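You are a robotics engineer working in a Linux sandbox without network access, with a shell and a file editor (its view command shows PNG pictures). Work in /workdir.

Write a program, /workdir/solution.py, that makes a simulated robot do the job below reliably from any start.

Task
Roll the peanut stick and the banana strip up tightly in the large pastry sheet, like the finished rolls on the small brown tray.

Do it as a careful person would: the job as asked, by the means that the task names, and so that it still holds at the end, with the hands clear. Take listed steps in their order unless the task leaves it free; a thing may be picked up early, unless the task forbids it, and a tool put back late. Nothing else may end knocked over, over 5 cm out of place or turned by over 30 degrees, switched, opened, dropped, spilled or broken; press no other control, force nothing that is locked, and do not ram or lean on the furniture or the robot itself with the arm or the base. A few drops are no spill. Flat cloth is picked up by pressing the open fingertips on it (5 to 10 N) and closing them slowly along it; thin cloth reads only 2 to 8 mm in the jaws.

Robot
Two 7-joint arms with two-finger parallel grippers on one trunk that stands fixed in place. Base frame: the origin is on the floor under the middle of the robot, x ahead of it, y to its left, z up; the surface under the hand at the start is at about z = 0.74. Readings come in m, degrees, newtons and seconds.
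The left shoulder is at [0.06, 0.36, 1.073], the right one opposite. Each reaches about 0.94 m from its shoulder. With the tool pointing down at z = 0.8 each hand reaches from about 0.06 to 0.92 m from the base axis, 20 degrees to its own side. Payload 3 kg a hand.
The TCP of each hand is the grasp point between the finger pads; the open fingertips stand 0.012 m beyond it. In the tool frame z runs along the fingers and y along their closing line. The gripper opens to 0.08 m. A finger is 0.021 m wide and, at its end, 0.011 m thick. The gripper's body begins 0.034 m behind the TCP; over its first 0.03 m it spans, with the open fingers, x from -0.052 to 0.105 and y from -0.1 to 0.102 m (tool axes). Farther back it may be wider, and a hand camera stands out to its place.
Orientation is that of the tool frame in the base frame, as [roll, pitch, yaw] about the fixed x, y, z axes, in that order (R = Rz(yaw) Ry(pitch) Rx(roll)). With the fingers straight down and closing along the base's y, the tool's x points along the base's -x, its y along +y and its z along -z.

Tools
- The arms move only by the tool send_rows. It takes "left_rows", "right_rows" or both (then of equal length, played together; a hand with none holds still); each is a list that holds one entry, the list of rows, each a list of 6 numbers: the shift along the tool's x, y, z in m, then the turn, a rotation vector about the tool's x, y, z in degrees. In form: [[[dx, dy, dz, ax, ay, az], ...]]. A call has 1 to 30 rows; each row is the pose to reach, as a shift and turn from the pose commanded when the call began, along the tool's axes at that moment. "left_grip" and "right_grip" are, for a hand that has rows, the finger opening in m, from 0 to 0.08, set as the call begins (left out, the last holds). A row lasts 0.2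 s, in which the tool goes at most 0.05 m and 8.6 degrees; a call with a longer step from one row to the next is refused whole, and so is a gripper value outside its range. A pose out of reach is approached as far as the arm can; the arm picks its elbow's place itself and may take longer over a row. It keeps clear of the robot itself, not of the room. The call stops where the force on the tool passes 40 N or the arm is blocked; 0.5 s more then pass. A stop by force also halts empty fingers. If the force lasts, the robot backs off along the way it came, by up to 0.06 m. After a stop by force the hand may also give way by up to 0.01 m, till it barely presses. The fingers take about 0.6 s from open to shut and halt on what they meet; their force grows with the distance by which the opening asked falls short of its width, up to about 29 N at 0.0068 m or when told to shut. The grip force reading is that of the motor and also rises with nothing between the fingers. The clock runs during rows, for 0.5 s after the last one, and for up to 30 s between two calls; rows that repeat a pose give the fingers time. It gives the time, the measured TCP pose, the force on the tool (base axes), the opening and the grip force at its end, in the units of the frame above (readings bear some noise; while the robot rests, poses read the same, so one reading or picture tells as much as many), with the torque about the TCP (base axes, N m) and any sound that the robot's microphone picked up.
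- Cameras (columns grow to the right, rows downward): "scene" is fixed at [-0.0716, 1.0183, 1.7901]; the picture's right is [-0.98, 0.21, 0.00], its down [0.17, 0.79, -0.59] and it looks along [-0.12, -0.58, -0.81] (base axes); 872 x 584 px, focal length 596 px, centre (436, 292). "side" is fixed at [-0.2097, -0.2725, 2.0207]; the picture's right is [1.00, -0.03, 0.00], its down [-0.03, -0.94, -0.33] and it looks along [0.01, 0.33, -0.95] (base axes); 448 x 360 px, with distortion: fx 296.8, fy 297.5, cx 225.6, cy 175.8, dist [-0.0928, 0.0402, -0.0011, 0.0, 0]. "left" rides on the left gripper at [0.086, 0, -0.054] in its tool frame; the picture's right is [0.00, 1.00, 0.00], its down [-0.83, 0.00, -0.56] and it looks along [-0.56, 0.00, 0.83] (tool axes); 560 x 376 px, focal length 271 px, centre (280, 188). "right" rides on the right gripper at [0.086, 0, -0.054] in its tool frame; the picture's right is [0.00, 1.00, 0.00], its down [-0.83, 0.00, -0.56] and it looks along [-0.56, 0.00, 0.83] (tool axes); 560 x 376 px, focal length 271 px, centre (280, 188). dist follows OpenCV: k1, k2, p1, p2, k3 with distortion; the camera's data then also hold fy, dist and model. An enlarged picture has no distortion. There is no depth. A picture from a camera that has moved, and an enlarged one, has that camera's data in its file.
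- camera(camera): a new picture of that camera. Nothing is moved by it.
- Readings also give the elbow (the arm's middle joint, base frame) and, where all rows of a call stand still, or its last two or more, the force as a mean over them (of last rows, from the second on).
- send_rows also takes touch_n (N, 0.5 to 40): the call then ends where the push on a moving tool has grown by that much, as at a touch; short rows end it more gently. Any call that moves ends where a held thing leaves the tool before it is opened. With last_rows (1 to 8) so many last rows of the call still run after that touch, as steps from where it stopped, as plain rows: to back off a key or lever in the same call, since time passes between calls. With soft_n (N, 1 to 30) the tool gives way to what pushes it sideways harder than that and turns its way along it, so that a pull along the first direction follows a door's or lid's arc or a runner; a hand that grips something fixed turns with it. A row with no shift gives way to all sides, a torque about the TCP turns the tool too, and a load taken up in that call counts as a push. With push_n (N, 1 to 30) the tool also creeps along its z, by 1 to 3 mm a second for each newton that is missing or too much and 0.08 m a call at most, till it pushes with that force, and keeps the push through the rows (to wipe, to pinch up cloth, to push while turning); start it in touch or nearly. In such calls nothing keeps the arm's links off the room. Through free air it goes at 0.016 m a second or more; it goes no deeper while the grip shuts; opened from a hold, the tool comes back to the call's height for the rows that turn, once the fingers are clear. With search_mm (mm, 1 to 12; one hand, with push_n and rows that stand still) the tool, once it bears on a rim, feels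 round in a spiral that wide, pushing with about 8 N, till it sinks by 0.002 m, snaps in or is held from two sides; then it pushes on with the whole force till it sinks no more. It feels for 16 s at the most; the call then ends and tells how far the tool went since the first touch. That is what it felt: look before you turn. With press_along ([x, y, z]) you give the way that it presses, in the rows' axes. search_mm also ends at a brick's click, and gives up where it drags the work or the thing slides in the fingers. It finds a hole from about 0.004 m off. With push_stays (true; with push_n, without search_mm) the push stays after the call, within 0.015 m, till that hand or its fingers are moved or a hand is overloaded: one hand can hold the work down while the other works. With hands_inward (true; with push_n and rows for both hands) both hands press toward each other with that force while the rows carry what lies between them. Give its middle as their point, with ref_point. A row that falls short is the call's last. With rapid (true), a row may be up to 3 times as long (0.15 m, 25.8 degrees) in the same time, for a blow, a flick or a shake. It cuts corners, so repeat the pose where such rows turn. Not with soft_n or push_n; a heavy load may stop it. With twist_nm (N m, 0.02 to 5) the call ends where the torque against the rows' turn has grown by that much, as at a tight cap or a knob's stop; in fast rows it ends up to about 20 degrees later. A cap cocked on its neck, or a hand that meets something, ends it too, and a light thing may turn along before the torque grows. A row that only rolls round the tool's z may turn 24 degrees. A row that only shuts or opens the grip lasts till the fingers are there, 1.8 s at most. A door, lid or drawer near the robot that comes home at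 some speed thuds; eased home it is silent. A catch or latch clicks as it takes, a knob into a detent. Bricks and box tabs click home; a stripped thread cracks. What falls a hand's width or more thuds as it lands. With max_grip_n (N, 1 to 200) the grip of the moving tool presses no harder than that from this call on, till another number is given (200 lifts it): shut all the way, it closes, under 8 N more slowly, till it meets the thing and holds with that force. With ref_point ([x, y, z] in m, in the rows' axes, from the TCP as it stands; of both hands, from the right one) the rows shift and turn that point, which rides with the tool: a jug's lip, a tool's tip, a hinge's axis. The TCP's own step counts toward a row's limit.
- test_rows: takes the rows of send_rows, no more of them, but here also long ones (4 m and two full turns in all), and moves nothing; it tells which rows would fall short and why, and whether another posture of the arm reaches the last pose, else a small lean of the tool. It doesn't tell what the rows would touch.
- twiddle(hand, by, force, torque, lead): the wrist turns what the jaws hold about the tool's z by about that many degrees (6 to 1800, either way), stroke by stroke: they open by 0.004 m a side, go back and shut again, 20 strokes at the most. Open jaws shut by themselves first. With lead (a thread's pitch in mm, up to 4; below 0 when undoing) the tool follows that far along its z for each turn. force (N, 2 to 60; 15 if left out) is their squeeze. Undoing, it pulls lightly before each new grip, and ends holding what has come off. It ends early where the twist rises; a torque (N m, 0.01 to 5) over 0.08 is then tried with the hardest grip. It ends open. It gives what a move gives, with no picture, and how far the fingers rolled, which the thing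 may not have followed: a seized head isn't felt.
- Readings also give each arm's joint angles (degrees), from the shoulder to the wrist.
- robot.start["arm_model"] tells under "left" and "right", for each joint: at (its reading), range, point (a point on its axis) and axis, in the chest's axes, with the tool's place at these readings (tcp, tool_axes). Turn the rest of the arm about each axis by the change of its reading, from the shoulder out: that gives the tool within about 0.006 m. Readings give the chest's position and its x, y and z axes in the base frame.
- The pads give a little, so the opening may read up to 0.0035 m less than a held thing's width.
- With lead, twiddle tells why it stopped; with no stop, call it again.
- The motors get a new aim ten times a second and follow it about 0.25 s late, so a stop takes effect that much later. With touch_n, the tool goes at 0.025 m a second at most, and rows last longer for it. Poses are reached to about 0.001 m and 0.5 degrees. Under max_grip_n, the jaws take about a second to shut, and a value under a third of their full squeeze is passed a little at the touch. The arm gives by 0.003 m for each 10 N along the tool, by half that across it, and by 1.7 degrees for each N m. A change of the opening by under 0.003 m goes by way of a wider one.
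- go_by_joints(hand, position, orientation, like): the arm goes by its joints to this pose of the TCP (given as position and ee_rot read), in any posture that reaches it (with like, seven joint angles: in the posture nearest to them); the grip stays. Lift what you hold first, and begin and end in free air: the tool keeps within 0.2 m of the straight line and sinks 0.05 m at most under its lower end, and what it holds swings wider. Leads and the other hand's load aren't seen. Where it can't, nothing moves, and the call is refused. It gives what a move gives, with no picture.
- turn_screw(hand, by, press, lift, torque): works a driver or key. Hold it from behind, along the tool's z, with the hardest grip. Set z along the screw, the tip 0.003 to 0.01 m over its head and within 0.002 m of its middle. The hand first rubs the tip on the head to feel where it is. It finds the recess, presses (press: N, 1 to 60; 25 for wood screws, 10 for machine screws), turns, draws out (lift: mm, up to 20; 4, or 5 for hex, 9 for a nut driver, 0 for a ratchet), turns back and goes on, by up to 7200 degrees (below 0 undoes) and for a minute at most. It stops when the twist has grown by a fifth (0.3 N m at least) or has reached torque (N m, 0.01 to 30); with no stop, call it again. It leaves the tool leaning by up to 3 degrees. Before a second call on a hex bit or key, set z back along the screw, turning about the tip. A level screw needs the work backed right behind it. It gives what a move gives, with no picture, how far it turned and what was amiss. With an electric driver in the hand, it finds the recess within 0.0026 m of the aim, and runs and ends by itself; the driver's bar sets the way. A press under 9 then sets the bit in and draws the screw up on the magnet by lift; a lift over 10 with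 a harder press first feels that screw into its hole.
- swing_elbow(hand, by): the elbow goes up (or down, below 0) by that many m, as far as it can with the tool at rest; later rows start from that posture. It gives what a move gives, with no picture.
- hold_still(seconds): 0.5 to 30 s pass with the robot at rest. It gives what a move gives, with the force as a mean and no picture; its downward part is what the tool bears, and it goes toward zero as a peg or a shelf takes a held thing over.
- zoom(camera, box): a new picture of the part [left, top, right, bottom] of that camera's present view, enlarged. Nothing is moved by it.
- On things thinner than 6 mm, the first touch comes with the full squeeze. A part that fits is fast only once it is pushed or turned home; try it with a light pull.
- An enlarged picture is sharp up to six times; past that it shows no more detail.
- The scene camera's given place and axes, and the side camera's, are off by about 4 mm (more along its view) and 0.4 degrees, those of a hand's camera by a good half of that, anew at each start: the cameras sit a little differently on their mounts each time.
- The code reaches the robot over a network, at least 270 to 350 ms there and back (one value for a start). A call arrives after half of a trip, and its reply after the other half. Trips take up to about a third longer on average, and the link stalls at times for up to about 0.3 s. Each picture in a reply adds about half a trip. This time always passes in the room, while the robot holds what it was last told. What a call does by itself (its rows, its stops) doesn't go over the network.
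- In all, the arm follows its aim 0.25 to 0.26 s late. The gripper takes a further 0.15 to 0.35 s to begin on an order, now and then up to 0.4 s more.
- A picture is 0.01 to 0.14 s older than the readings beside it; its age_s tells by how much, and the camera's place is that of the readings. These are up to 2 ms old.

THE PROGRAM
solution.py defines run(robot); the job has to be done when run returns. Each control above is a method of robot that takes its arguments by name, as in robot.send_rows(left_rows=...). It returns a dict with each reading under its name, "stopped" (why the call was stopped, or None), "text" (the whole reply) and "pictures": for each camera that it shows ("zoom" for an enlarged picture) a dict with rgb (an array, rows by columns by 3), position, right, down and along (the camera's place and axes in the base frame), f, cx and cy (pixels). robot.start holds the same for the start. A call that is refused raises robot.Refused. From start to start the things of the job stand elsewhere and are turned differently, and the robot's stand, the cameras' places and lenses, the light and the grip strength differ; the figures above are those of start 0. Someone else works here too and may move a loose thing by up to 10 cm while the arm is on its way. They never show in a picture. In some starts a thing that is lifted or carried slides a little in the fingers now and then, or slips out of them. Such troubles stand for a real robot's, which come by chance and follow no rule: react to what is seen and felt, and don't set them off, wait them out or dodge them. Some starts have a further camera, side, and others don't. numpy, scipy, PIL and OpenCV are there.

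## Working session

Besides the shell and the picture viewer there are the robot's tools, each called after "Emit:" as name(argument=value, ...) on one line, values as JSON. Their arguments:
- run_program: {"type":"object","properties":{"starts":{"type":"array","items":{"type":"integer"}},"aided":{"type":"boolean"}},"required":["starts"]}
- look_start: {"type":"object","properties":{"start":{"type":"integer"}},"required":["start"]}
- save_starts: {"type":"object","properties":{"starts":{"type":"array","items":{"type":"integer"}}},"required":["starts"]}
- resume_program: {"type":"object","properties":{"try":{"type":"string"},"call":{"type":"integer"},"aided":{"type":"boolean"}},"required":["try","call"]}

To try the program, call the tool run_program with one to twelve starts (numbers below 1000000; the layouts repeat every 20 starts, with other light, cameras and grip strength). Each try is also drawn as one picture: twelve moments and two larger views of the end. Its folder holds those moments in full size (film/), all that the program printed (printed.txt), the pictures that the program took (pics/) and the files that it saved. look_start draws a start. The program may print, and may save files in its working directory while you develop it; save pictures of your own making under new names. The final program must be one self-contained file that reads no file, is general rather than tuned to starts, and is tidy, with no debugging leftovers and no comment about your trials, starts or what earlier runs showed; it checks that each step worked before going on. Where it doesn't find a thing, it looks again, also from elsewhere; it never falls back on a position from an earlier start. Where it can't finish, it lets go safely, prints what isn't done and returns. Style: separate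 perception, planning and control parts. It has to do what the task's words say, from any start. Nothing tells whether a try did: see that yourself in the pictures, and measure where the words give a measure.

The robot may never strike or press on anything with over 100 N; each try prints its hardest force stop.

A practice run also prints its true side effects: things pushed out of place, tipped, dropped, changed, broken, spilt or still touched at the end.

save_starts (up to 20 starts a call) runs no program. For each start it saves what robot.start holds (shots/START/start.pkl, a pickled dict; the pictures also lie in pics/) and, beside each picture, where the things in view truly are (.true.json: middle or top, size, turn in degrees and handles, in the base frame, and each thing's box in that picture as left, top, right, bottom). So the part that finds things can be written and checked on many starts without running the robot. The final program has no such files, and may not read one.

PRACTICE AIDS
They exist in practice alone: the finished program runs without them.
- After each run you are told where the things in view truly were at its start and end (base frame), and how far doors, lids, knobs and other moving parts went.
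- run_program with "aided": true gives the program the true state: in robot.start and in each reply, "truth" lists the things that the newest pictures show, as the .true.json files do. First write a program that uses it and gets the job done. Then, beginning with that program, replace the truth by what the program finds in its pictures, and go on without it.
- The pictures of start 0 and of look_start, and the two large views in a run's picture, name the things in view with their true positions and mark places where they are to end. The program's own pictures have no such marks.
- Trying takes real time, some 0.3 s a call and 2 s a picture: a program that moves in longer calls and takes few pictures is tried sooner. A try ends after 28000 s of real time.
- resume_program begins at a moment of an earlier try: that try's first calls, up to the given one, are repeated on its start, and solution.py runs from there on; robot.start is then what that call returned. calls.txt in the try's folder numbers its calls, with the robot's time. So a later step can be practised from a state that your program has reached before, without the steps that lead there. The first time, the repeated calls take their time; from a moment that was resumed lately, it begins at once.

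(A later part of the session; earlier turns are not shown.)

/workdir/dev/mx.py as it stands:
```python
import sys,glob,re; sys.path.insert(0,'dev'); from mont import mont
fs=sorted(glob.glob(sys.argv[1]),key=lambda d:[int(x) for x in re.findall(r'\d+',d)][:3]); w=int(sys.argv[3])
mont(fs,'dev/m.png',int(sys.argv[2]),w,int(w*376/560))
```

```bash
cd /workdir && for d in runs/036_*; do echo == $d; grep -v -e search_board -e find_board -e search_stick $d/log.txt | cut -c1-170; done; python3 dev/mx.py 'runs/036_*/x*.png' 4 400
```

```text
== runs/036_start640
[41] survey 60.0 -> . Board([444.7  12.2] -2.53) sheet u[  74.   66. -104.  -96.] v-13 p[-27. 275.  -4.] b[-104.  287.   -8.]
[41] edge 1 -> Edge(v -9.5 u [67.5, 73.5]) 
[53] survey 60.0 -> . Board([444.8  11.9] -2.57) sheet u[ 94. -76. -73.  96.] v-12 p[-27. 275.  -4.] b[-105.  288.   -8.]
[53] edge 1 -> Edge(v -9.5 u [95.0, 97.0]) 
[65] survey 60.0 -> . Board([444.7  11.9] -2.54) sheet u[119. -50. -50. 120.] v-11 p[-27. 275.  -4.] b[-105.  288.   -8.]
[65] edge 1 -> Edge(v -9.5 u [120.0, 120.3]) 
[65] slide_out 1 -> (Edge(v -9.5 u [120.0, 120.3]), .) 
[69]    find peanut stick Stick([430.  291.9 750. ] 91.4) err [ 0.   3.9 -2. ] 0.4
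[75]    find peanut stick Stick([429.9 288.2 750. ] 91.9) err [-0.1  0.2 -2. ] 0.9
[82] pick left peanut stick Stick([430.  291.9 750. ] 91.4) -> True w 0.0147 0.08 gap 0.791
[91]    MOVE FAILED stopped in row 8 (left hand): the force on the tool changed by as much as was asked; the commanded pose now lies on the row's line, as far along as th
[91] put left 23.1 -9.5 -> None w 0.0147 0.08 gap 0.558
[94]    find peanut stick Stick([467.7   0.8 765. ] 88.2) err [0.7 0.8 0. ] 1.2
[94] lay peanut stick 23.1 -9.5 -> None 
[99]    find banana strip Stick([351.9 306.1 750. ] 115.8) err [-1.1  2.1  2. ] -0.2
[106]    find banana strip Stick([354.5 303.7 750. ] 116.5) err [ 1.5 -0.3  2. ] 0.5
[114] pick right banana strip Stick([351.9 306.1 750. ] 115.8) -> True w 0.0802 0.015 gap 0.42
[122]    MOVE FAILED stopped in row 7 (right hand): the force on the tool changed by as much as was asked; the commanded pose now lies on the row's line, as far along as 
[122] put right 57.1 -9.5 -> None w 0.0802 0.015 gap 0.639
[126]    find banana strip Stick([503.    1.5 765. ] 87.9) err [1.  0.5 0. ] -0.1
[126] lay banana strip 57.1 -9.5 -> None 
[146] squeeze 40.1 -9.5 -> 30.7 w 0.0725 0.0683 gap 0.374
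[148] survey 60.0 -> . Board([444.8  12.2] -2.53) sheet u[119. -50. -50. 119.] v-11 p[ 32. -12.   9.] b[48. -8.  9.]
[148] edge 1 -> Edge(v -10.0 u [120.0, 120.0]) 
[148] slide_out 1 -> (Edge(v -10.0 u [120.0, 120.0]), .) 
[148]    find peanut stick Stick([477.2   5.6 765. ] 87.8) err [1.2 6.6 0. ] 0.8
[148]    find peanut stick Stick([477.   -4.5 765. ] 88.6) err [ 1.  -3.5  0. ] 1.6
[148]    find banana strip Stick([492.8   7.  765. ] 87.5) err [0.8 5.  0. ] 0.5
[148]    find banana strip Stick([492.4  -1.1 765. ] 87.5) err [ 0.4 -3.1  0. ] 0.5
[148] bundle_foot 1 . Edge(v -10.0 u [120.0, 120.0]) -> 56.4 
[169] take_edge 1 Edge(v -10.0 u [120.0, 120.0]) -> True w 0.0015 0.0013 gap 0.22
[181] carry_over 1 Edge(v -10.0 u [120.0, 120.0]) 56.4 -> True w 0.0072 0.0072 gap 0.301
[183] survey 40.4 -> . Board([444.6  12. ] -2.57) sheet u[ 57. -48. -50.  58.] v-10 p[ 29. -12.   9.] b[47. -8.  9.]
[183] wind 1 -> None 
[185] survey 40.0 -> . Board([444.8  11.9] -2.50) sheet u[ 57. -48. -51.  57.] v-10 p[ 29. -12.   9.] b[47. -8.  9.]
[185] edge -1 -> Edge(v -8.5 u [-42.0, -44.0]) 
[198] squeeze 40.5 -8.5 -> 33.7 w 0.0717 0.0439 gap 0.373
[198] firm_bundle -> None 
[201] survey -60.0 -> . Board([444.5  12. ] -2.47) sheet u[ 59. -47. -49.  60.] v-10 p[ 33. -12.   9.] b[49. -8.  9.]
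[201] edge -1 -> Edge(v -9.0 u [-46.5, -48.0]) 
[215] survey -60.0 -> . Board([444.2  12. ] -2.44) sheet u[ 25. -78. -81.  26.] v-10 p[ -1. -12.   9.] b[15. -9.  9.]
[215] edge -1 -> Edge(v -9.5 u [-77.5, -80.0]) 
[229] survey -60.0 -> . Board([444.1  11.9] -2.51) sheet u[ -15. -118. -119.  -12.] v-11 p[-40. -13.   9.] b[-24.  -9.   9.]
[229] edge -1 -> Edge(v -10.5 u [-117.0, -118.0]) 
[229] slide_out -1 -> (Edge(v -10.5 u [-117.0, -118.0]), .) 
[229] bundle_foot -1 . Edge(v -10.5 u [-117.0, -118.0]) -> -47.5 
[243] take_edge -1 Edge(v -10.5 u [-117.0, -118.0]) -> True w 0.0016 0.0015 gap 0.38
[256] carry_over -1 Edge(v -10.5 u [-117.0, -118.0]) -47.5 -> True w 0.0073 0.0073 gap 0.289
[258] survey -31.5 -> . Board([444.3  12. ] -2.46) sheet u[  2. -47. -48.   3.] v-12 p[-38. -13.   9.] b[-22.  -9.   9.]
[258] wind -1 -> None 
[260] survey -30.0 -> . Board([444.3  12.1] -2.48) sheet u[  2. -47. -48.   3.] v-12 p[-38. -13.   9.] b[-22.  -9.   9.]
[275] squeeze -28.5 -10.7 -> 33.9 w 0.0718 0.0472 gap 0.392
[280]    MOVE FAILED stopped in row 5 (left hand): the force on the tool changed by as much as was asked; the commanded pose now lies on the row's line, as far along as t
[282] squeeze -28.0 -50.7 -> 0.0 w 0.0464 0.0472 gap 0.354
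[287]    MOVE FAILED stopped in row 6 (left hand): the force on the tool changed by as much as was asked; the commanded pose now lies on the row's line, as far along as t
[288] squeeze -28.0 29.3 -> 0.0 w 0.0464 0.0472 gap 0.425
[288] firm_roll -> None 
[299] survey -30.0 -> . Board([444.3  12.4] -2.43) sheet u[-21. -65. -66. -18.] v-12 p[-49. -14.   9.] b[-32. -11.   9.]
[299] END widths [44.5 42.  43.  41.5 40.  39.  39.  41.  42.  44.5 44. ] bare 3.3364999131590965e-14 0.01430095632870992
== runs/036_start646
[42] survey 60.0 -> . Board([ 511.7 -154.1] -8.60) sheet u[  64.   38. -129. -104.] v-1 p[-144.  220.   -8.] b[ 11. 269.  -4.]
[42] edge 1 -> Edge(v 8.0 u [40.5, 61.0]) 
[56] survey 60.0 -> . Board([ 512.1 -154. ] -8.59) sheet u[ 80. -89. -77.  93.] v3 p[-144.  220.   -8.] b[ 11. 269.  -4.]
[56] edge 1 -> Edge(v 6.5 u [80.5, 91.3]) 
[69] survey 60.0 -> . Board([ 512.2 -154. ] -8.53) sheet u[120. -50. -50. 120.] v6 p[-144.  220.   -8.] b[ 11. 269.  -4.]
[69] edge 1 -> Edge(v 5.0 u [119.5, 119.0]) 
[69] slide_out 1 -> (Edge(v 5.0 u [119.5, 119.0]), .) 
[73]    find peanut stick Stick([399.6  88.9 750. ] 106.6) err [-2.4  3.9  2. ] -0.4
[78]    find peanut stick Stick([400.3  85.7 750. ] 107.7) err [-1.7  0.7  2. ] 0.7
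[85] pick left peanut stick Stick([399.6  88.9 750. ] 106.6) -> True w 0.0147 0.0797 gap 0.65
[92]    MOVE FAILED stopped in row 8 (left hand): the force on the tool changed by as much as was asked; the commanded pose now lies on the row's line, as far along as th
[92] put left 22.3 5.0 -> None w 0.0147 0.0797 gap 0.418
[96]    find peanut stick Stick([ 534.1 -155.2  765. ] 82.4) err [-0.9 -0.2  0. ] 0.4
[96] lay peanut stick 22.3 5.0 -> None 
[100]    find banana strip Stick([563. 111. 750.] 90.1) err [ 0.  1. -2.] 0.1
[105]    find banana strip Stick([562.7 108.4 750. ] 89.7) err [-0.3 -1.6 -2. ] -0.3
[113] pick left banana strip Stick([563. 111. 750.] 90.1) -> True w 0.015 0.0797 gap 0.637
[121] put left 56.3 5.0 -> None w 0.015 0.0797 gap 0.411
[124]    find banana strip Stick([ 568.6 -157.4  765. ] 81.2) err [-0.4 -0.4  0. ] 0.2
[124] lay banana strip 56.3 5.0 -> None 
[141] squeeze 39.3 5.0 -> 30.9 w 0.068 0.0717 gap 0.353
[142] survey 60.0 -> . Board([ 512.  -154.1] -8.58) sheet u[120. -50. -50. 121.] v6 p[32.  2.  9.] b[48.  5.  9.]
[142] edge 1 -> Edge(v 5.0 u [119.5, 119.0]) 
[142] slide_out 1 -> (Edge(v 5.0 u [119.5, 119.0]), .) 
[142]    find peanut stick Stick([ 543.1 -152.4  765. ] 81.4) err [-0.9  4.6  0. ] 0.4
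[142]    find peanut stick Stick([ 542.6 -162.4  765. ] 81.4) err [-1.4 -5.4  0. ] 0.4
[142]    find banana strip Stick([ 558.9 -152.3  765. ] 81.1) err [-1.1  3.7  0. ] 0.1
[142]    find banana strip Stick([ 557.9 -161.   765. ] 80.4) err [-2.1 -5.   0. ] -0.6
[142] bundle_foot 1 . Edge(v 5.0 u [119.5, 119.0]) -> 54.6 
[163] take_edge 1 Edge(v 5.0 u [119.5, 119.0]) -> True w 0.0015 0.0015 gap 0.166
[174] carry_over 1 Edge(v 5.0 u [119.5, 119.0]) 54.6 -> True w 0.0073 0.0071 gap 0.262
[176] survey 38.6 -> . Board([ 512.  -154.2] -8.59) sheet u[ 57. -48. -50.  55.] v7 p[26.  2.  9.] b[46.  6.  9.]
[176] wind 1 -> None 
[178] survey 40.0 -> . Board([ 511.9 -154.2] -8.60) sheet u[ 57. -48. -50.  55.] v7 p[26.  2.  9.] b[46.  6.  9.]
[178] edge -1 -> Edge(v 5.5 u [-43.5, -45.5]) 
[191] squeeze 38.0 5.5 -> 33.4 w 0.0441 0.0724 gap 0.351
[191] firm_bundle -> None 
[193] survey -60.0 -> . Board([ 511.4 -154.9] -8.57) sheet u[ 60. -48. -49.  58.] v7 p[30.  3.  9.] b[47.  7.  9.]
[193] edge -1 -> Edge(v 6.0 u [-48.5, -50.0]) 
[205] survey -60.0 -> . Board([ 511.5 -154.9] -8.57) sheet u[ 27. -74. -80.  22.] v6 p[-3.  2.  9.] b[13.  6.  9.]
[205] edge -1 -> Edge(v 6.0 u [-75.5, -80.7]) 
[218] survey -60.0 -> . Board([ 511.4 -154.6] -8.53) sheet u[ -16. -116. -117.  -15.] v5 p[-42.   1.   9.] b[-27.   6.   9.]
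[218] edge -1 -> Edge(v 4.5 u [-116.5, -118.5]) 
[228] survey -60.0 -> . Board([ 511.4 -154.9] -8.57) sheet u[ -18. -117. -118.  -15.] v5 p[-44.   1.   9.] b[-28.   6.   9.]
[228] edge -1 -> Edge(v 4.5 u [-117.5, -118.5]) 
[228] slide_out -1 -> (Edge(v 4.5 u [-117.5, -118.5]), .) 
[228] bundle_foot -1 . Edge(v 4.5 u [-117.5, -118.5]) -> -52.5 
[242] take_edge -1 Edge(v 4.5 u [-117.5, -118.5]) -> True w 0.0015 0.0015 gap 0.361
[253] carry_over -1 Edge(v 4.5 u [-117.5, -118.5]) -52.5 -> True w 0.0072 0.0069 gap 0.251
[255] survey -36.5 -> . Board([ 511.4 -154.7] -8.58) sheet u[ -1. -52. -52.  -2.] v5 p[-40.   2.   9.] b[-25.   6.   9.]
[255] wind -1 -> None 
[257] survey -30.0 -> . Board([ 511.4 -154.7] -8.53) sheet u[ -1. -52. -52.  -2.] v5 p[-40.   2.   9.] b[-25.   6.   9.]
[270] squeeze -34.0 4.0 -> 34.7 w 0.0471 0.0716 gap 0.38
[281] squeeze -33.5 -36.0 -> 34.4 w 0.0471 0.0722 gap 0.414
[292] squeeze -33.7 44.0 -> 34.0 w 0.0471 0.0721 gap 0.345
[292] firm_roll -> None 
[301] survey -30.0 -> . Board([ 511.5 -154.6] -8.61) sheet u[ -6. -54. -55.  -9.] v5 p[-43.   1.   9.] b[-28.   6.   9.]
[301] END widths [43.5 40.  36.5 37.  38.  38.5 38.  37.5 37.  43.8 48.5] bare 3.835687735313786e-15 0.01381628712018331
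== runs/036_start650
[45] survey 60.0 -> . Board([524.9 -40.9] 3.53) sheet u[  33.   44. -125. -130.] v-6 p[-108.  280.   -8.] b[186. 264.  -8.]
[45] edge 1 -> Edge(v -10.5 u [42.0, 33.5]) 
[60] survey 60.0 -> . Board([525.1 -41.1] 3.52) sheet u[ 78.  82. -89. -91.] v-9 p[-108.  280.   -8.] b[185. 264.  -8.]
[60] edge 1 -> Edge(v -10.5 u [80.3, 77.5]) 
[74] survey 60.0 -> . Board([525.  -40.9] 3.61) sheet u[121. 120. -50. -47.] v-11 p[-108.  280.   -8.] b[186. 264.  -8.]
[74] edge 1 -> Edge(v -10.0 u [119.0, 120.0]) 
[74] slide_out 1 -> (Edge(v -10.0 u [119.0, 120.0]), .) 
[78]    find peanut stick Stick([396.5 236.8 750. ] 110.1) err [-3.5  4.8  2. ] -0.9
[83]    find peanut stick Stick([397.8 235.4 750. ] 111.5) err [-2.2  3.4  2. ] 0.5
[91] pick left peanut stick Stick([396.5 236.8 750. ] 110.1) -> True w 0.015 0.0797 gap 0.759
[99]    MOVE FAILED stopped in row 5 (left hand): the force on the tool changed by as much as was asked; the commanded pose now lies on the row's line, as far along as th
[99] put left 22.5 -10.0 -> None w 0.015 0.0797 gap 0.502
[102]    find peanut stick Stick([544.8 -47.7 765. ] 94.0) err [-1.2  1.3  0. ] 1.0
[102] lay peanut stick 22.5 -10.0 -> None 
[107]    find banana strip Stick([692.4 233.9 750. ] 42.0) err [-1.6 -0.1  2. ] -0.0
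[113]    find banana strip Stick([694.8 235.  750. ] 41.8) err [0.8 1.  2. ] -0.2
[121] pick left banana strip Stick([692.4 233.9 750. ] 42.0) -> True w 0.0151 0.0797 gap 0.733
[131]    MOVE FAILED stopped in row 7 (left hand): the force on the tool changed by as much as was asked; the commanded pose now lies on the row's line, as far along as t
[131] put left 56.5 -10.0 -> None w 0.0151 0.0797 gap 0.502
[134]    find banana strip Stick([581.4 -49.2 765. ] 93.3) err [-0.6  1.8  0. ] 0.3
[134] lay banana strip 56.5 -10.0 -> None 
[153] squeeze 39.5 -10.0 -> 31.2 w 0.0676 0.0721 gap 0.368
[155] survey 60.0 -> . Board([524.9 -40.8] 3.57) sheet u[122. 120. -50. -47.] v-11 p[31. -9.  9.] b[ 46. -13.   9.]
[155] edge 1 -> Edge(v -10.5 u [119.0, 120.0]) 
[155] slide_out 1 -> (Edge(v -10.5 u [119.0, 120.0]), .) 
[155]    find peanut stick Stick([553.8 -42.3 765. ] 93.9) err [-2.2  5.7  0. ] -0.1
[155]    find peanut stick Stick([555.5 -54.7 765. ] 94.6) err [-0.5 -6.7  0. ] 0.6
[155]    find banana strip Stick([569.5 -45.4 765. ] 93.8) err [-2.5  5.6  0. ] -0.2
[155]    find banana strip Stick([570.1 -56.7 765. ] 93.4) err [-1.9 -5.7  0. ] -0.6
[155] bundle_foot 1 . Edge(v -10.5 u [119.0, 120.0]) -> 52.6 
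[178] take_edge 1 Edge(v -10.5 u [119.0, 120.0]) -> True w 0.0015 0.0016 gap 0.183
[189] carry_over 1 Edge(v -10.5 u [119.0, 120.0]) 52.6 -> True w 0.0071 0.0088 gap 0.271
[191] survey 36.6 -> . Board([524.8 -40.8] 3.50) sheet u[ 55.  51. -49. -47.] v-11 p[26. -9.  9.] b[ 42. -13.   9.]
[191] wind 1 -> None 
[194] survey 40.0 -> . Board([525.  -41.5] 3.49) sheet u[ 54.  51. -50. -47.] v-10 p[26. -8.  9.] b[ 42. -12.   9.]
[194] edge -1 -> Edge(v -10.5 u [-45.0, -43.0]) 
[208] squeeze 33.0 -10.5 -> 34.1 w 0.0434 0.0721 gap 0.371
[208] firm_bundle -> None 
[210] survey -60.0 -> . Board([524.5 -41. ] 3.52) sheet u[ 57.  53. -49. -46.] v-10 p[27. -9.  9.] b[ 43. -13.   9.]
[210] edge -1 -> Edge(v -11.5 u [-49.5, -47.0]) 
[224] survey -60.0 -> . Board([524. -41.] 3.68) sheet u[ 23.  21. -71. -76.] v-12 p[ -6. -12.   9.] b[ 11. -15.   9.]
[224] edge -1 -> Edge(v -12.5 u [-73.5, -77.5]) 
[236] survey -60.0 -> . Board([524.3 -40.8] 3.54) sheet u[  3.  -2. -93. -96.] v-13 p[-27. -13.   9.] b[-11. -16.   9.]
[236] edge -1 -> Edge(v -13.0 u [-94.0, -97.5]) 
[248] survey -60.0 -> . Board([524.4 -41.6] 3.46) sheet u[ -20.  -28. -120. -118.] v-12 p[-51. -11.   9.] b[-35. -14.   9.]
[248] edge -1 -> Edge(v -14.0 u [-119.0, -120.0]) 
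[248] slide_out -1 -> (Edge(v -14.0 u [-119.0, -120.0]), .) 
[248] bundle_foot -1 . Edge(v -14.0 u [-119.0, -120.0]) -> -58.0 
[264] take_edge -1 Edge(v -14.0 u [-119.0, -120.0]) -> True w 0.0011 0.0017 gap 0.36
[276] carry_over -1 Edge(v -14.0 u [-119.0, -120.0]) -58.0 -> True w 0.0092 0.0086 gap 0.266
[278] survey -42.0 -> . Board([524.4 -41.2] 3.46) sheet u[-13. -15. -57. -55.] v-13 p[-46. -11.   9.] b[-30. -15.   9.]
[278] wind -1 -> None 
[280] survey -30.0 -> . Board([524.6 -41.2] 3.48) sheet u[-13. -16. -57. -56.] v-13 p[-46. -11.   9.] b[-31. -15.   9.]
[295] squeeze -40.0 -12.0 -> 33.6 w 0.0471 0.0717 gap 0.396
[307] squeeze -39.0 -52.0 -> 34.1 w 0.0471 0.0721 gap 0.436
[318] squeeze -39.5 28.0 -> 33.0 w 0.0471 0.0717 gap 0.367
[318] firm_roll -> None 
[327] survey -30.0 -> . Board([524.6 -41.4] 3.54) sheet u[-26. -24. -61. -70.] v-13 p[-54. -20.   9.] b[-38. -27.   9.]
[327] END widths [43.8 44.3 44.3 42.  41.5 41.5 39.3 37.8 37.  39.3 41.3] bare 2.5568681106107977e-15 0.006892836590607961
== runs/036_start652
[39] survey 60.0 -> . Board([345.4   6.9] -1.53) sheet u[  71.   66. -103.  -99.] v-7 p[-25. 268.  -4.] b[ 61. 255.  -4.]
[39] edge 1 -> Edge(v -5.0 u [67.5, 71.0]) 
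[52] survey 60.0 -> . Board([345.6   6.9] -1.50) sheet u[ 96.  94. -76. -74.] v-6 p[-25. 268.  -4.] b[ 61. 255.  -4.]
[52] edge 1 -> Edge(v -5.0 u [95.0, 96.5]) 
[64] survey 60.0 -> . Board([345.7   6.9] -1.48) sheet u[119. 118. -52. -51.] v-4 p[-25. 268.  -4.] b[ 61. 255.  -4.]
[64] edge 1 -> Edge(v -4.0 u [119.0, 119.0]) 
[64] slide_out 1 -> (Edge(v -4.0 u [119.0, 119.0]), .) 
[68]    find peanut stick Stick([327.4 278.7 750. ] 91.4) err [-0.6  3.7 -2. ] -0.6
[75]    find peanut stick Stick([329.1 275.3 750. ] 93.3) err [ 1.1  0.3 -2. ] 1.3
[81]    MOVE FAILED stopped in row 8 (right hand): the force on the tool changed by as much as was asked; the commanded pose now lies on the row's line, as far along as t
< truncated lines 192-195 >
... find peanut stick Stick([369.   -0.3 765. ] 89.6) err [ 1.  -1.3  0. ] 1.6
[95] lay peanut stick 22.0 -4.0 -> None 
[100]    find banana strip Stick([413.5 261.3 750. ] 89.9) err [ 0.5  1.3 -2. ] -0.1
[104]    find banana strip Stick([413.4 259.4 750. ] 90.5) err [ 0.4 -0.6 -2. ] 0.5
[112] pick left banana strip Stick([413.5 261.3 750. ] 89.9) -> True w 0.015 0.0799 gap 0.771
[120] put left 56.0 -4.0 -> None w 0.015 0.0799 gap 0.569
[123]    find banana strip Stick([402.1   3.5 765. ] 88.6) err [0.1 0.5 0. ] 0.6
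[123] lay banana strip 56.0 -4.0 -> None 
[140] squeeze 39.0 -4.0 -> 30.7 w 0.0717 0.0675 gap 0.399
[143] survey 60.0 -> . Board([345.6   6.9] -1.49) sheet u[119. 118. -52. -51.] v-4 p[31. -5.  9.] b[46. -3.  9.]
[143] edge 1 -> Edge(v -4.0 u [118.5, 119.0]) 
[143] slide_out 1 -> (Edge(v -4.0 u [118.5, 119.0]), .) 
[143]    find peanut stick Stick([376.1   6.2 765. ] 89.0) err [0.1 5.2 0. ] 1.0
[143]    find peanut stick Stick([376.4  -4.1 765. ] 89.5) err [ 0.4 -5.1  0. ] 1.5
[143]    find banana strip Stick([392.    7.5 765. ] 88.8) err [0.  4.5 0. ] 0.8
[143]    find banana strip Stick([392.1  -2.3 765. ] 88.7) err [ 0.1 -5.3  0. ] 0.7
[143] bundle_foot 1 . Edge(v -4.0 u [118.5, 119.0]) -> 54.6 
[166] take_edge 1 Edge(v -4.0 u [118.5, 119.0]) -> True w 0.0013 0.0017 gap 0.25
[178] carry_over 1 Edge(v -4.0 u [118.5, 119.0]) 54.6 -> True w 0.0071 0.0071 gap 0.328
[179] survey 38.6 -> . Board([345.6   6.8] -1.46) sheet u[ 55.  53. -52. -51.] v-5 p[27. -5.  9.] b[44. -3.  9.]
[179] wind 1 -> None 
[182] survey 40.0 -> . Board([345.5   6.9] -1.49) sheet u[ 55.  53. -52. -51.] v-5 p[27. -5.  9.] b[45. -3.  9.]
[182] edge -1 -> Edge(v -4.5 u [-45.5, -44.5]) 
[194] squeeze 38.5 -4.5 -> 33.6 w 0.0718 0.044 gap 0.397
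[194] firm_bundle -> None 
[196] survey -60.0 -> . Board([345.3   6.8] -1.56) sheet u[ 57.  56. -51. -50.] v-5 p[31. -5.  9.] b[47. -3.  9.]
[196] edge -1 -> Edge(v -4.5 u [-50.5, -49.5]) 
[210] survey -60.0 -> . Board([345.2   7.5] -1.58) sheet u[ 23. -83. -84.  22.] v-5 p[-3. -6.  9.] b[13. -4.  9.]
[210] edge -1 -> Edge(v -5.0 u [-82.5, -82.5]) 
[226] survey -60.0 -> . Board([344.9   7.5] -1.55) sheet u[ -13.  -10. -113. -102.] v-4 p[-39.  -3.   9.] b[-23.  -0.   9.]
[226] edge -1 -> Edge(v -4.5 u [-111.7, -101.5]) 
[232]    MOVE FAILED stopped in row 6 (right hand): the force on the tool passed its limit at 40 N (the readings are from after the stop); the commanded pose is now the m
[235] survey -60.0 -> . Board([344.9   6.8] -1.55) sheet u[ -13.  -10. -113. -102.] v-2 p[-40.  -2.   9.] b[-24.   1.   9.]
[235] edge -1 -> Edge(v -3.5 u [-112.0, -101.5]) 
[242]    MOVE FAILED stopped in row 8 (right hand): the force on the tool passed its limit at 40 N (the readings are from after the stop); the commanded pose is now the m
[246] survey -60.0 -> . Board([345.    7.2] -1.58) sheet u[ -19.  -12. -114. -104.] v-3 p[-46.  -1.   9.] b[-29.  -0.   9.]
[246] edge -1 -> Edge(v -3.5 u [-112.7, -103.0]) 
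[254]    MOVE FAILED stopped in row 10 (right hand): the force on the tool passed its limit at 40 N (the readings are from after the stop); the commanded pose is now the 
[258] survey -60.0 -> . Board([345.1   7. ] -1.60) sheet u[ -26.  -14. -117. -107.] v-2 p[-50.  -0.   9.] b[-34.   1.   9.]
[258] edge -1 -> Edge(v -2.0 u [-115.5, -106.0]) 
[269] survey -60.0 -> . Board([345.1   7.3] -1.56) sheet u[ -16. -117. -118.  -37.] v-2 p[-57.  -1.   9.] b[-40.  -0.   9.]
[269] edge -1 -> Edge(v -1.0 u [-116.7, -116.5]) 
[281] survey -60.0 -> . Board([344.9   7.3] -1.56) sheet u[ -20. -119. -118.  -37.] v-2 p[-58.   0.   9.] b[-42.   1.   9.]
[281] edge -1 -> Edge(v -1.0 u [-118.0, -116.7]) 
[281] slide_out -1 -> (Edge(v -1.0 u [-118.0, -116.7]), .) 
[281] bundle_foot -1 . Edge(v -1.0 u [-118.0, -116.7]) -> -62.0 
[298] take_edge -1 Edge(v -1.0 u [-118.0, -116.7]) -> True w 0.0017 0.0013 gap 0.345
[302]    MOVE FAILED None [('left', array([-13.3,  -0.3,   5.6])), ('right', array([-7.4,  0.5,  4.1]))] {'step': 0.007, 'swing': 4}
[310] carry_over -1 Edge(v -1.0 u [-118.0, -116.7]) -62.0 -> False w 0.0396 0.0392 gap 0.321
[311] survey -60.0 -> . Board([345.1   7.4] -1.56) sheet u[ -20. -107. -112.  -35.] v-1 p[-54.  -1.   9.] b[-38.  -0.   9.]
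[311] edge -1 -> Edge(v -0.5 u [-110.0, -112.7]) 
[323] survey -60.0 -> . Board([345.1   7.2] -1.58) sheet u[ -26. -115. -117.  -40.] v-1 p[-59.  -1.   9.] b[-43.  -0.   9.]
[323] edge -1 -> Edge(v -1.0 u [-117.5, -117.7]) 
[323] slide_out -1 -> (Edge(v -1.0 u [-117.5, -117.7]), .) 
[323] bundle_foot -1 . Edge(v -1.0 u [-117.5, -117.7]) -> -65.0 
[339] take_edge -1 Edge(v -1.0 u [-117.5, -117.7]) -> True w 0.0014 0.0014 gap 0.332
[343]    MOVE FAILED None [('left', array([-10.4,   0.5,   6.3])), ('right', array([-5.3, -0.2,  1.9]))] {'step': 0.007, 'swing': 4}
[350] carry_over -1 Edge(v -1.0 u [-117.5, -117.7]) -65.0 -> False w 0.0393 0.0393 gap 0.311
[352] survey -60.0 -> . Board([345.2   7.4] -1.59) sheet u[ -26. -107. -112.  -38.] v-1 p[-58.  -1.   9.] b[-42.  -1.   9.]
[352] edge -1 -> Edge(v -1.0 u [-110.5, -113.0]) 
[363] survey -60.0 -> . Board([345.1   7.2] -1.59) sheet u[ -41.  -34. -116. -116.] v-1 p[-64.  -1.   9.] b[-48.   0.   9.]
[363] edge -1 -> Edge(v -1.5 u [-118.5, -117.0]) 
[363] slide_out -1 -> (Edge(v -1.5 u [-118.5, -117.0]), .) 
[363] bundle_foot -1 . Edge(v -1.5 u [-118.5, -117.0]) -> -69.0 
[379] take_edge -1 Edge(v -1.5 u [-118.5, -117.0]) -> True w 0.0014 0.0015 gap 0.327
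[383]    MOVE FAILED None [('left', array([-7.7, -0.1,  4.1])), ('right', array([-5.2, -0.6,  2.2]))] {'step': 0.007, 'swing': 4}
[390] carry_over -1 Edge(v -1.5 u [-118.5, -117.0]) -69.0 -> False w 0.0397 0.0398 gap 0.303
[392] survey -60.0 -> . Board([345.    7.2] -1.55) sheet u[ -31. -112. -114.  -37.] v-1 p[-60.  -1.   9.] b[-44.   2.   9.]
[392] edge -1 -> Edge(v -2.0 u [-114.5, -112.5]) 
[404] survey -60.0 -> . Board([345.2   7.2] -1.59) sheet u[ -34. -115. -122.  -45.] v-1 p[-64.  -1.   9.] b[-48.   0.   9.]
[404] edge -1 -> Edge(v -2.0 u [-116.5, -120.2]) 
[415] survey -60.0 -> . Board([345.1   7.4] -1.56) sheet u[ -36. -116. -122.  -44.] v-1 p[-64.  -1.   9.] b[-48.   0.   9.]
[415] edge -1 -> Edge(v -2.5 u [-118.0, -120.5]) 
[415] slide_out -1 -> (Edge(v -2.5 u [-118.0, -120.5]), .) 
[415] bundle_foot -1 . Edge(v -2.5 u [-118.0, -120.5]) -> -71.0 
[418]    MOVE FAILED None [('left', array([48.5, 37.2, 61.3])), ('right', array([ 33.9, -24. ,  42.4]))] {}
[432] take_edge -1 Edge(v -2.5 u [-118.0, -120.5]) -> True w 0.0017 0.0017 gap 0.327
[436]    MOVE FAILED None [('left', array([-8. ,  1.3,  4.3])), ('right', array([-4.5,  0.3,  3.4]))] {'step': 0.007, 'swing': 4}
[443] carry_over -1 Edge(v -2.5 u [-118.0, -120.5]) -71.0 -> False w 0.0396 0.0395 gap 0.298
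[443] GIVEUP the near flap of the sheet could not be wound round the fillings
[453]    MOVE FAILED None [('left', array([-156. , -152.1,  -86.3])), ('right', array([-146.1,  150. ,  -76.5]))] {}
[455]    MOVE FAILED None [('left', array([ 9.7, 29.4, 29.6])), ('right', array([ 13.2, -26.9,  25.7]))] {}
[455] survey -30.0 -> . Board([345.2   7.3] -1.49) sheet u[ -42.  -34. -114. -112.] v-2 p[-63.  -1.   9.] b[-47.   0.   9.]
[455] END widths [69.3 68.  70.3 73.3 74.5 75.5 77.  77.  76.5 77.3 78.3] bare 5.613663212324592e-17 0.0009542121241490046
[458]    MOVE FAILED None [('left', array([ 22.1, -40.1,  30.9])), ('right', array([23.8, 32.3, 21.8]))] {}
== runs/036_start653
[39] survey 60.0 -> . Board([390.4  52.9] 6.43) sheet u[  63.   82.  -87. -106.] v-2 p[197. 306.  -8.] b[101. 227.  -4.]
[39] edge 1 -> Edge(v -8.5 u [81.0, 65.5]) 
[51] survey 60.0 -> . Board([390.3  53.2] 6.48) sheet u[ 92. 102. -68. -77.] v-4 p[197. 305.  -8.] b[101. 227.  -4.]
[51] edge 1 -> Edge(v -7.5 u [100.5, 93.0]) 
[63] survey 60.0 -> . Board([390.4  53.3] 6.42) sheet u[120. 120. -50. -50.] v-7 p[197. 306.  -8.] b[101. 227.  -4.]
[63] edge 1 -> Edge(v -6.5 u [120.0, 120.0]) 
[63] slide_out 1 -> (Edge(v -6.5 u [120.0, 120.0]), .) 
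[67]    find peanut stick Stick([551.6 382.6 750. ] 101.9) err [-0.4  3.6  2. ] 0.9
[71]    find peanut stick Stick([552.2 382.  750. ] 102.0) err [0.2 3.  2. ] 1.0
[78] pick left peanut stick Stick([551.6 382.6 750. ] 101.9) -> True w 0.0151 0.0799 gap 0.843
[83]    MOVE FAILED stopped in row 12 (left hand): the held thing left the tool; the commanded pose is now the measured one [('left', array([ 0.4, -0.1,  1.8]))] {'step':
[83] put left 23.0 -6.5 -> None w 0.0 0.0799 gap 0.598
[86]    find peanut stick Stick([423.3  67.1 765. ] 98.3) err [0.3 1.1 0. ] 0.3
[90]    find peanut stick Stick([422.8  67.7 765. ] 98.5) err [-0.2  1.7  0. ] 0.5
[97] pick left peanut stick Stick([423.3  67.1 765. ] 98.3) -> True w 0.0149 0.0799 gap 0.621
[104]    MOVE FAILED stopped in row 9 (left hand): the force on the tool changed by as much as was asked; the commanded pose now lies on the row's line, as far along as t
[104] put left 23.0 -6.5 -> None w 0.0149 0.0799 gap 0.607
[107]    find peanut stick Stick([414.9  49.  765. ] 97.4) err [-0.1  2.   0. ] 0.4
[107] lay peanut stick 23.0 -6.5 -> None 
[112]    find banana strip Stick([465.6 290.8 750. ] 74.7) err [ 0.6  0.8 -2. ] -0.3
[117]    find banana strip Stick([465.  289.8 750. ] 74.6) err [-0.  -0.2 -2. ] -0.4
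[125] pick left banana strip Stick([465.6 290.8 750. ] 74.7) -> True w 0.015 0.0799 gap 0.788
[133]    MOVE FAILED stopped in row 8 (left hand): the force on the tool changed by as much as was asked; the commanded pose now lies on the row's line, as far along as t
[133] put left 57.0 -6.5 -> None w 0.015 0.0799 gap 0.607
[136]    find banana strip Stick([446.9  54.  765. ] 96.0) err [-0.1  2.   0. ] 0.0
[136] lay banana strip 57.0 -6.5 -> None 
[152] squeeze 40.0 -6.5 -> 31.1 w 0.0718 0.068 gap 0.401
[154] survey 60.0 -> . Board([390.1  53.6] 6.40) sheet u[121. 120. -50. -50.] v-7 p[33. -9.  9.] b[49. -8.  9.]
[154] edge 1 -> Edge(v -7.0 u [120.0, 120.0]) 
[154] slide_out 1 -> (Edge(v -7.0 u [120.0, 120.0]), .) 
[154]    find peanut stick Stick([422.6  54.4 765. ] 96.9) err [-1.4  6.4  0. ] 0.9
[154]    find peanut stick None 
[154]    find banana strip Stick([437.9  56.7 765. ] 96.3) err [-2.1  5.7  0. ] 0.3
[154]    find banana strip Stick([440.8  45.2 765. ] 94.5) err [ 0.8 -5.8  0. ] -1.5
[154] GIVEUP the fillings are no longer on the sheet
[165] survey -30.0 -> . Board([390.3  53.2] 6.41) sheet u[121. 120. -50. -50.] v-7 p[33. -9.  9.] b[49. -8.  9.]
[165] END widths [158.  157.5 158.  158.  158.  158.  159.  158.5 158.5 159.  159.5] bare 0.7138184229532878 1.0287207285563151
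== runs/036_start658
[44] survey 60.0 -> . Board([ 510.9 -104.7] 9.34) sheet u[  39.   67. -101. -128.] v10 p[ 47. 249.  -4.] b[ 94. 253.  -4.]
[44] edge 1 -> Edge(v -1.0 u [64.8, 42.3]) 
[58] survey 60.0 -> . Board([ 510.9 -104.4] 9.39) sheet u[ 79.  93. -76. -89.] v6 p[ 47. 249.  -4.] b[ 95. 252.  -4.]
[58] edge 1 -> Edge(v 0.0 u [92.0, 80.5]) 
[71] survey 60.0 -> . Board([ 511.  -104.2] 9.41) sheet u[120. 119. -51. -49.] v1 p[ 47. 249.  -4.] b[ 95. 252.  -4.]
[71] edge 1 -> Edge(v 0.0 u [119.0, 120.3]) 
[71] slide_out 1 -> (Edge(v 0.0 u [119.0, 120.3]), .) 
[75]    find peanut stick Stick([516.5 151.5 750. ] 87.6) err [-0.5  2.5 -2. ] -0.4
[80]    find peanut stick Stick([517.2 147.5 750. ] 88.1) err [ 0.2 -1.5 -2. ] 0.1
[87] pick left peanut stick Stick([516.5 151.5 750. ] 87.6) -> True w 0.0152 0.0799 gap 0.673
[96] put left 22.6 0.0 -> None w 0.0152 0.0799 gap 0.464
[99]    find peanut stick Stick([532.8 -99.5 765. ] 100.0) err [-0.2 -0.5  0. ] 0.0
[99] lay peanut stick 22.6 0.0 -> None 
[104]    find banana strip Stick([562.6 160.8 750. ] 89.3) err [-0.4  0.8 -2. ] -0.7
[109]    find banana strip Stick([562.8 158.1 750. ] 89.1) err [-0.2 -1.9 -2. ] -0.9
[116] pick left banana strip Stick([562.6 160.8 750. ] 89.3) -> True w 0.015 0.0799 gap 0.674
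[124] put left 56.6 0.0 -> None w 0.015 0.0799 gap 0.463
[128]    find banana strip Stick([567.7 -94.3 765. ] 99.1) err [-0.3 -0.3  0. ] -0.9
[128] lay banana strip 56.6 0.0 -> None 
[145] squeeze 39.6 0.0 -> 30.4 w 0.0683 0.0722 gap 0.381
[147] survey 60.0 -> . Board([ 511.  -103.9] 9.38) sheet u[120. 119. -51. -49.] v0 p[31.  1.  9.] b[47.  0.  9.]
[147] edge 1 -> Edge(v 0.0 u [119.0, 120.0]) 
[147] slide_out 1 -> (Edge(v 0.0 u [119.0, 120.0]), .) 
[147]    find peanut stick Stick([538.7 -94.1 765. ] 99.9) err [-2.3  3.9  0. ] 0.9
[147]    find peanut stick Stick([ 544.5 -110.1  765. ] 99.6) err [  3.5 -12.1   0. ] 0.6
[147]    find banana strip Stick([554.6 -92.6 765. ] 98.9) err [-2.4  3.4  0. ] -0.1
[147]    find banana strip Stick([ 557.3 -101.5  765. ] 98.3) err [ 0.3 -5.5  0. ] -0.7
[147] bundle_foot 1 . Edge(v 0.0 u [119.0, 120.0]) -> 54.0 
[170] take_edge 1 Edge(v 0.0 u [119.0, 120.0]) -> True w 0.0018 0.0014 gap 0.188
[182] carry_over 1 Edge(v 0.0 u [119.0, 120.0]) 54.0 -> True w 0.0073 0.0089 gap 0.268
[183] survey 38.0 -> . Board([ 510.8 -104.3] 9.37) sheet u[ 57.  56. -50. -48.] v1 p[26.  1.  9.] b[45.  1.  9.]
[183] wind 1 -> None 
[186] survey 40.0 -> . Board([ 510.9 -104.6] 9.43) sheet u[ 56.  56. -49. -48.] v2 p[26.  1.  9.] b[45.  1.  9.]
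[186] edge -1 -> Edge(v 0.5 u [-44.5, -43.5]) 
[195]    MOVE FAILED stopped in row 1 (right hand): the force on the tool passed its limit at 40 N (the readings are from after the stop); the commanded pose is now the m
[198] squeeze 36.5 0.5 -> 33.3 w 0.0442 0.0722 gap 0.377
[198] firm_bundle -> None 
[201] survey -60.0 -> . Board([ 510.8 -106.1] 9.17) sheet u[ 54.  54. -49. -47.] v3 p[26.  3.  9.] b[42.  2.  9.]
[201] edge -1 -> Edge(v 1.5 u [-49.0, -47.5]) 
[215] survey -60.0 -> . Board([ 510.8 -106. ] 9.24) sheet u[ 19.  20. -81. -79.] v2 p[-7.  3.  9.] b[9. 3. 9.]
[215] edge -1 -> Edge(v 1.5 u [-81.0, -79.5]) 
[228] survey -60.0 -> . Board([ 510.8 -106.2] 9.13) sheet u[ -20.  -17. -117. -118.] v2 p[-46.   3.   9.] b[-30.   2.   9.]
[228] edge -1 -> Edge(v 2.5 u [-117.0, -118.5]) 
[228] slide_out -1 -> (Edge(v 2.5 u [-117.0, -118.5]), .) 
[228] bundle_foot -1 . Edge(v 2.5 u [-117.0, -118.5]) -> -55.0 
[244] take_edge -1 Edge(v 2.5 u [-117.0, -118.5]) -> True w 0.0013 0.0016 gap 0.353
[255] carry_over -1 Edge(v 2.5 u [-117.0, -118.5]) -55.0 -> True w 0.009 0.0086 gap 0.262
[257] survey -39.0 -> . Board([ 510.9 -105.6] 9.28) sheet u[-10.  -9. -55. -56.] v2 p[-44.   2.   9.] b[-28.   1.   9.]
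[257] wind -1 -> None 
[259] survey -30.0 -> . Board([ 510.9 -105.9] 9.16) sheet u[-10. -10. -55. -56.] v2 p[-44.   2.   9.] b[-28.   1.   9.]
[272] squeeze -37.5 0.8 -> 34.3 w 0.0468 0.0722 gap 0.403
[283] squeeze -37.5 -39.2 -> 34.0 w 0.0468 0.0719 gap 0.434
[294] squeeze -37.0 40.8 -> 34.6 w 0.0468 0.0724 gap 0.369
[294] firm_roll -> None 
[302] survey -30.0 -> . Board([ 510.8 -105.7] 9.13) sheet u[-21. -14. -59. -57.] v3 p[-44.   6.   9.] b[-29.   5.   9.]
[302] END widths [39.  37.  36.5 37.  38.8 39.  38.3 36.5 37.5 40.3 43.3] bare 4.1327556295053e-16 0.001801926518479983
```

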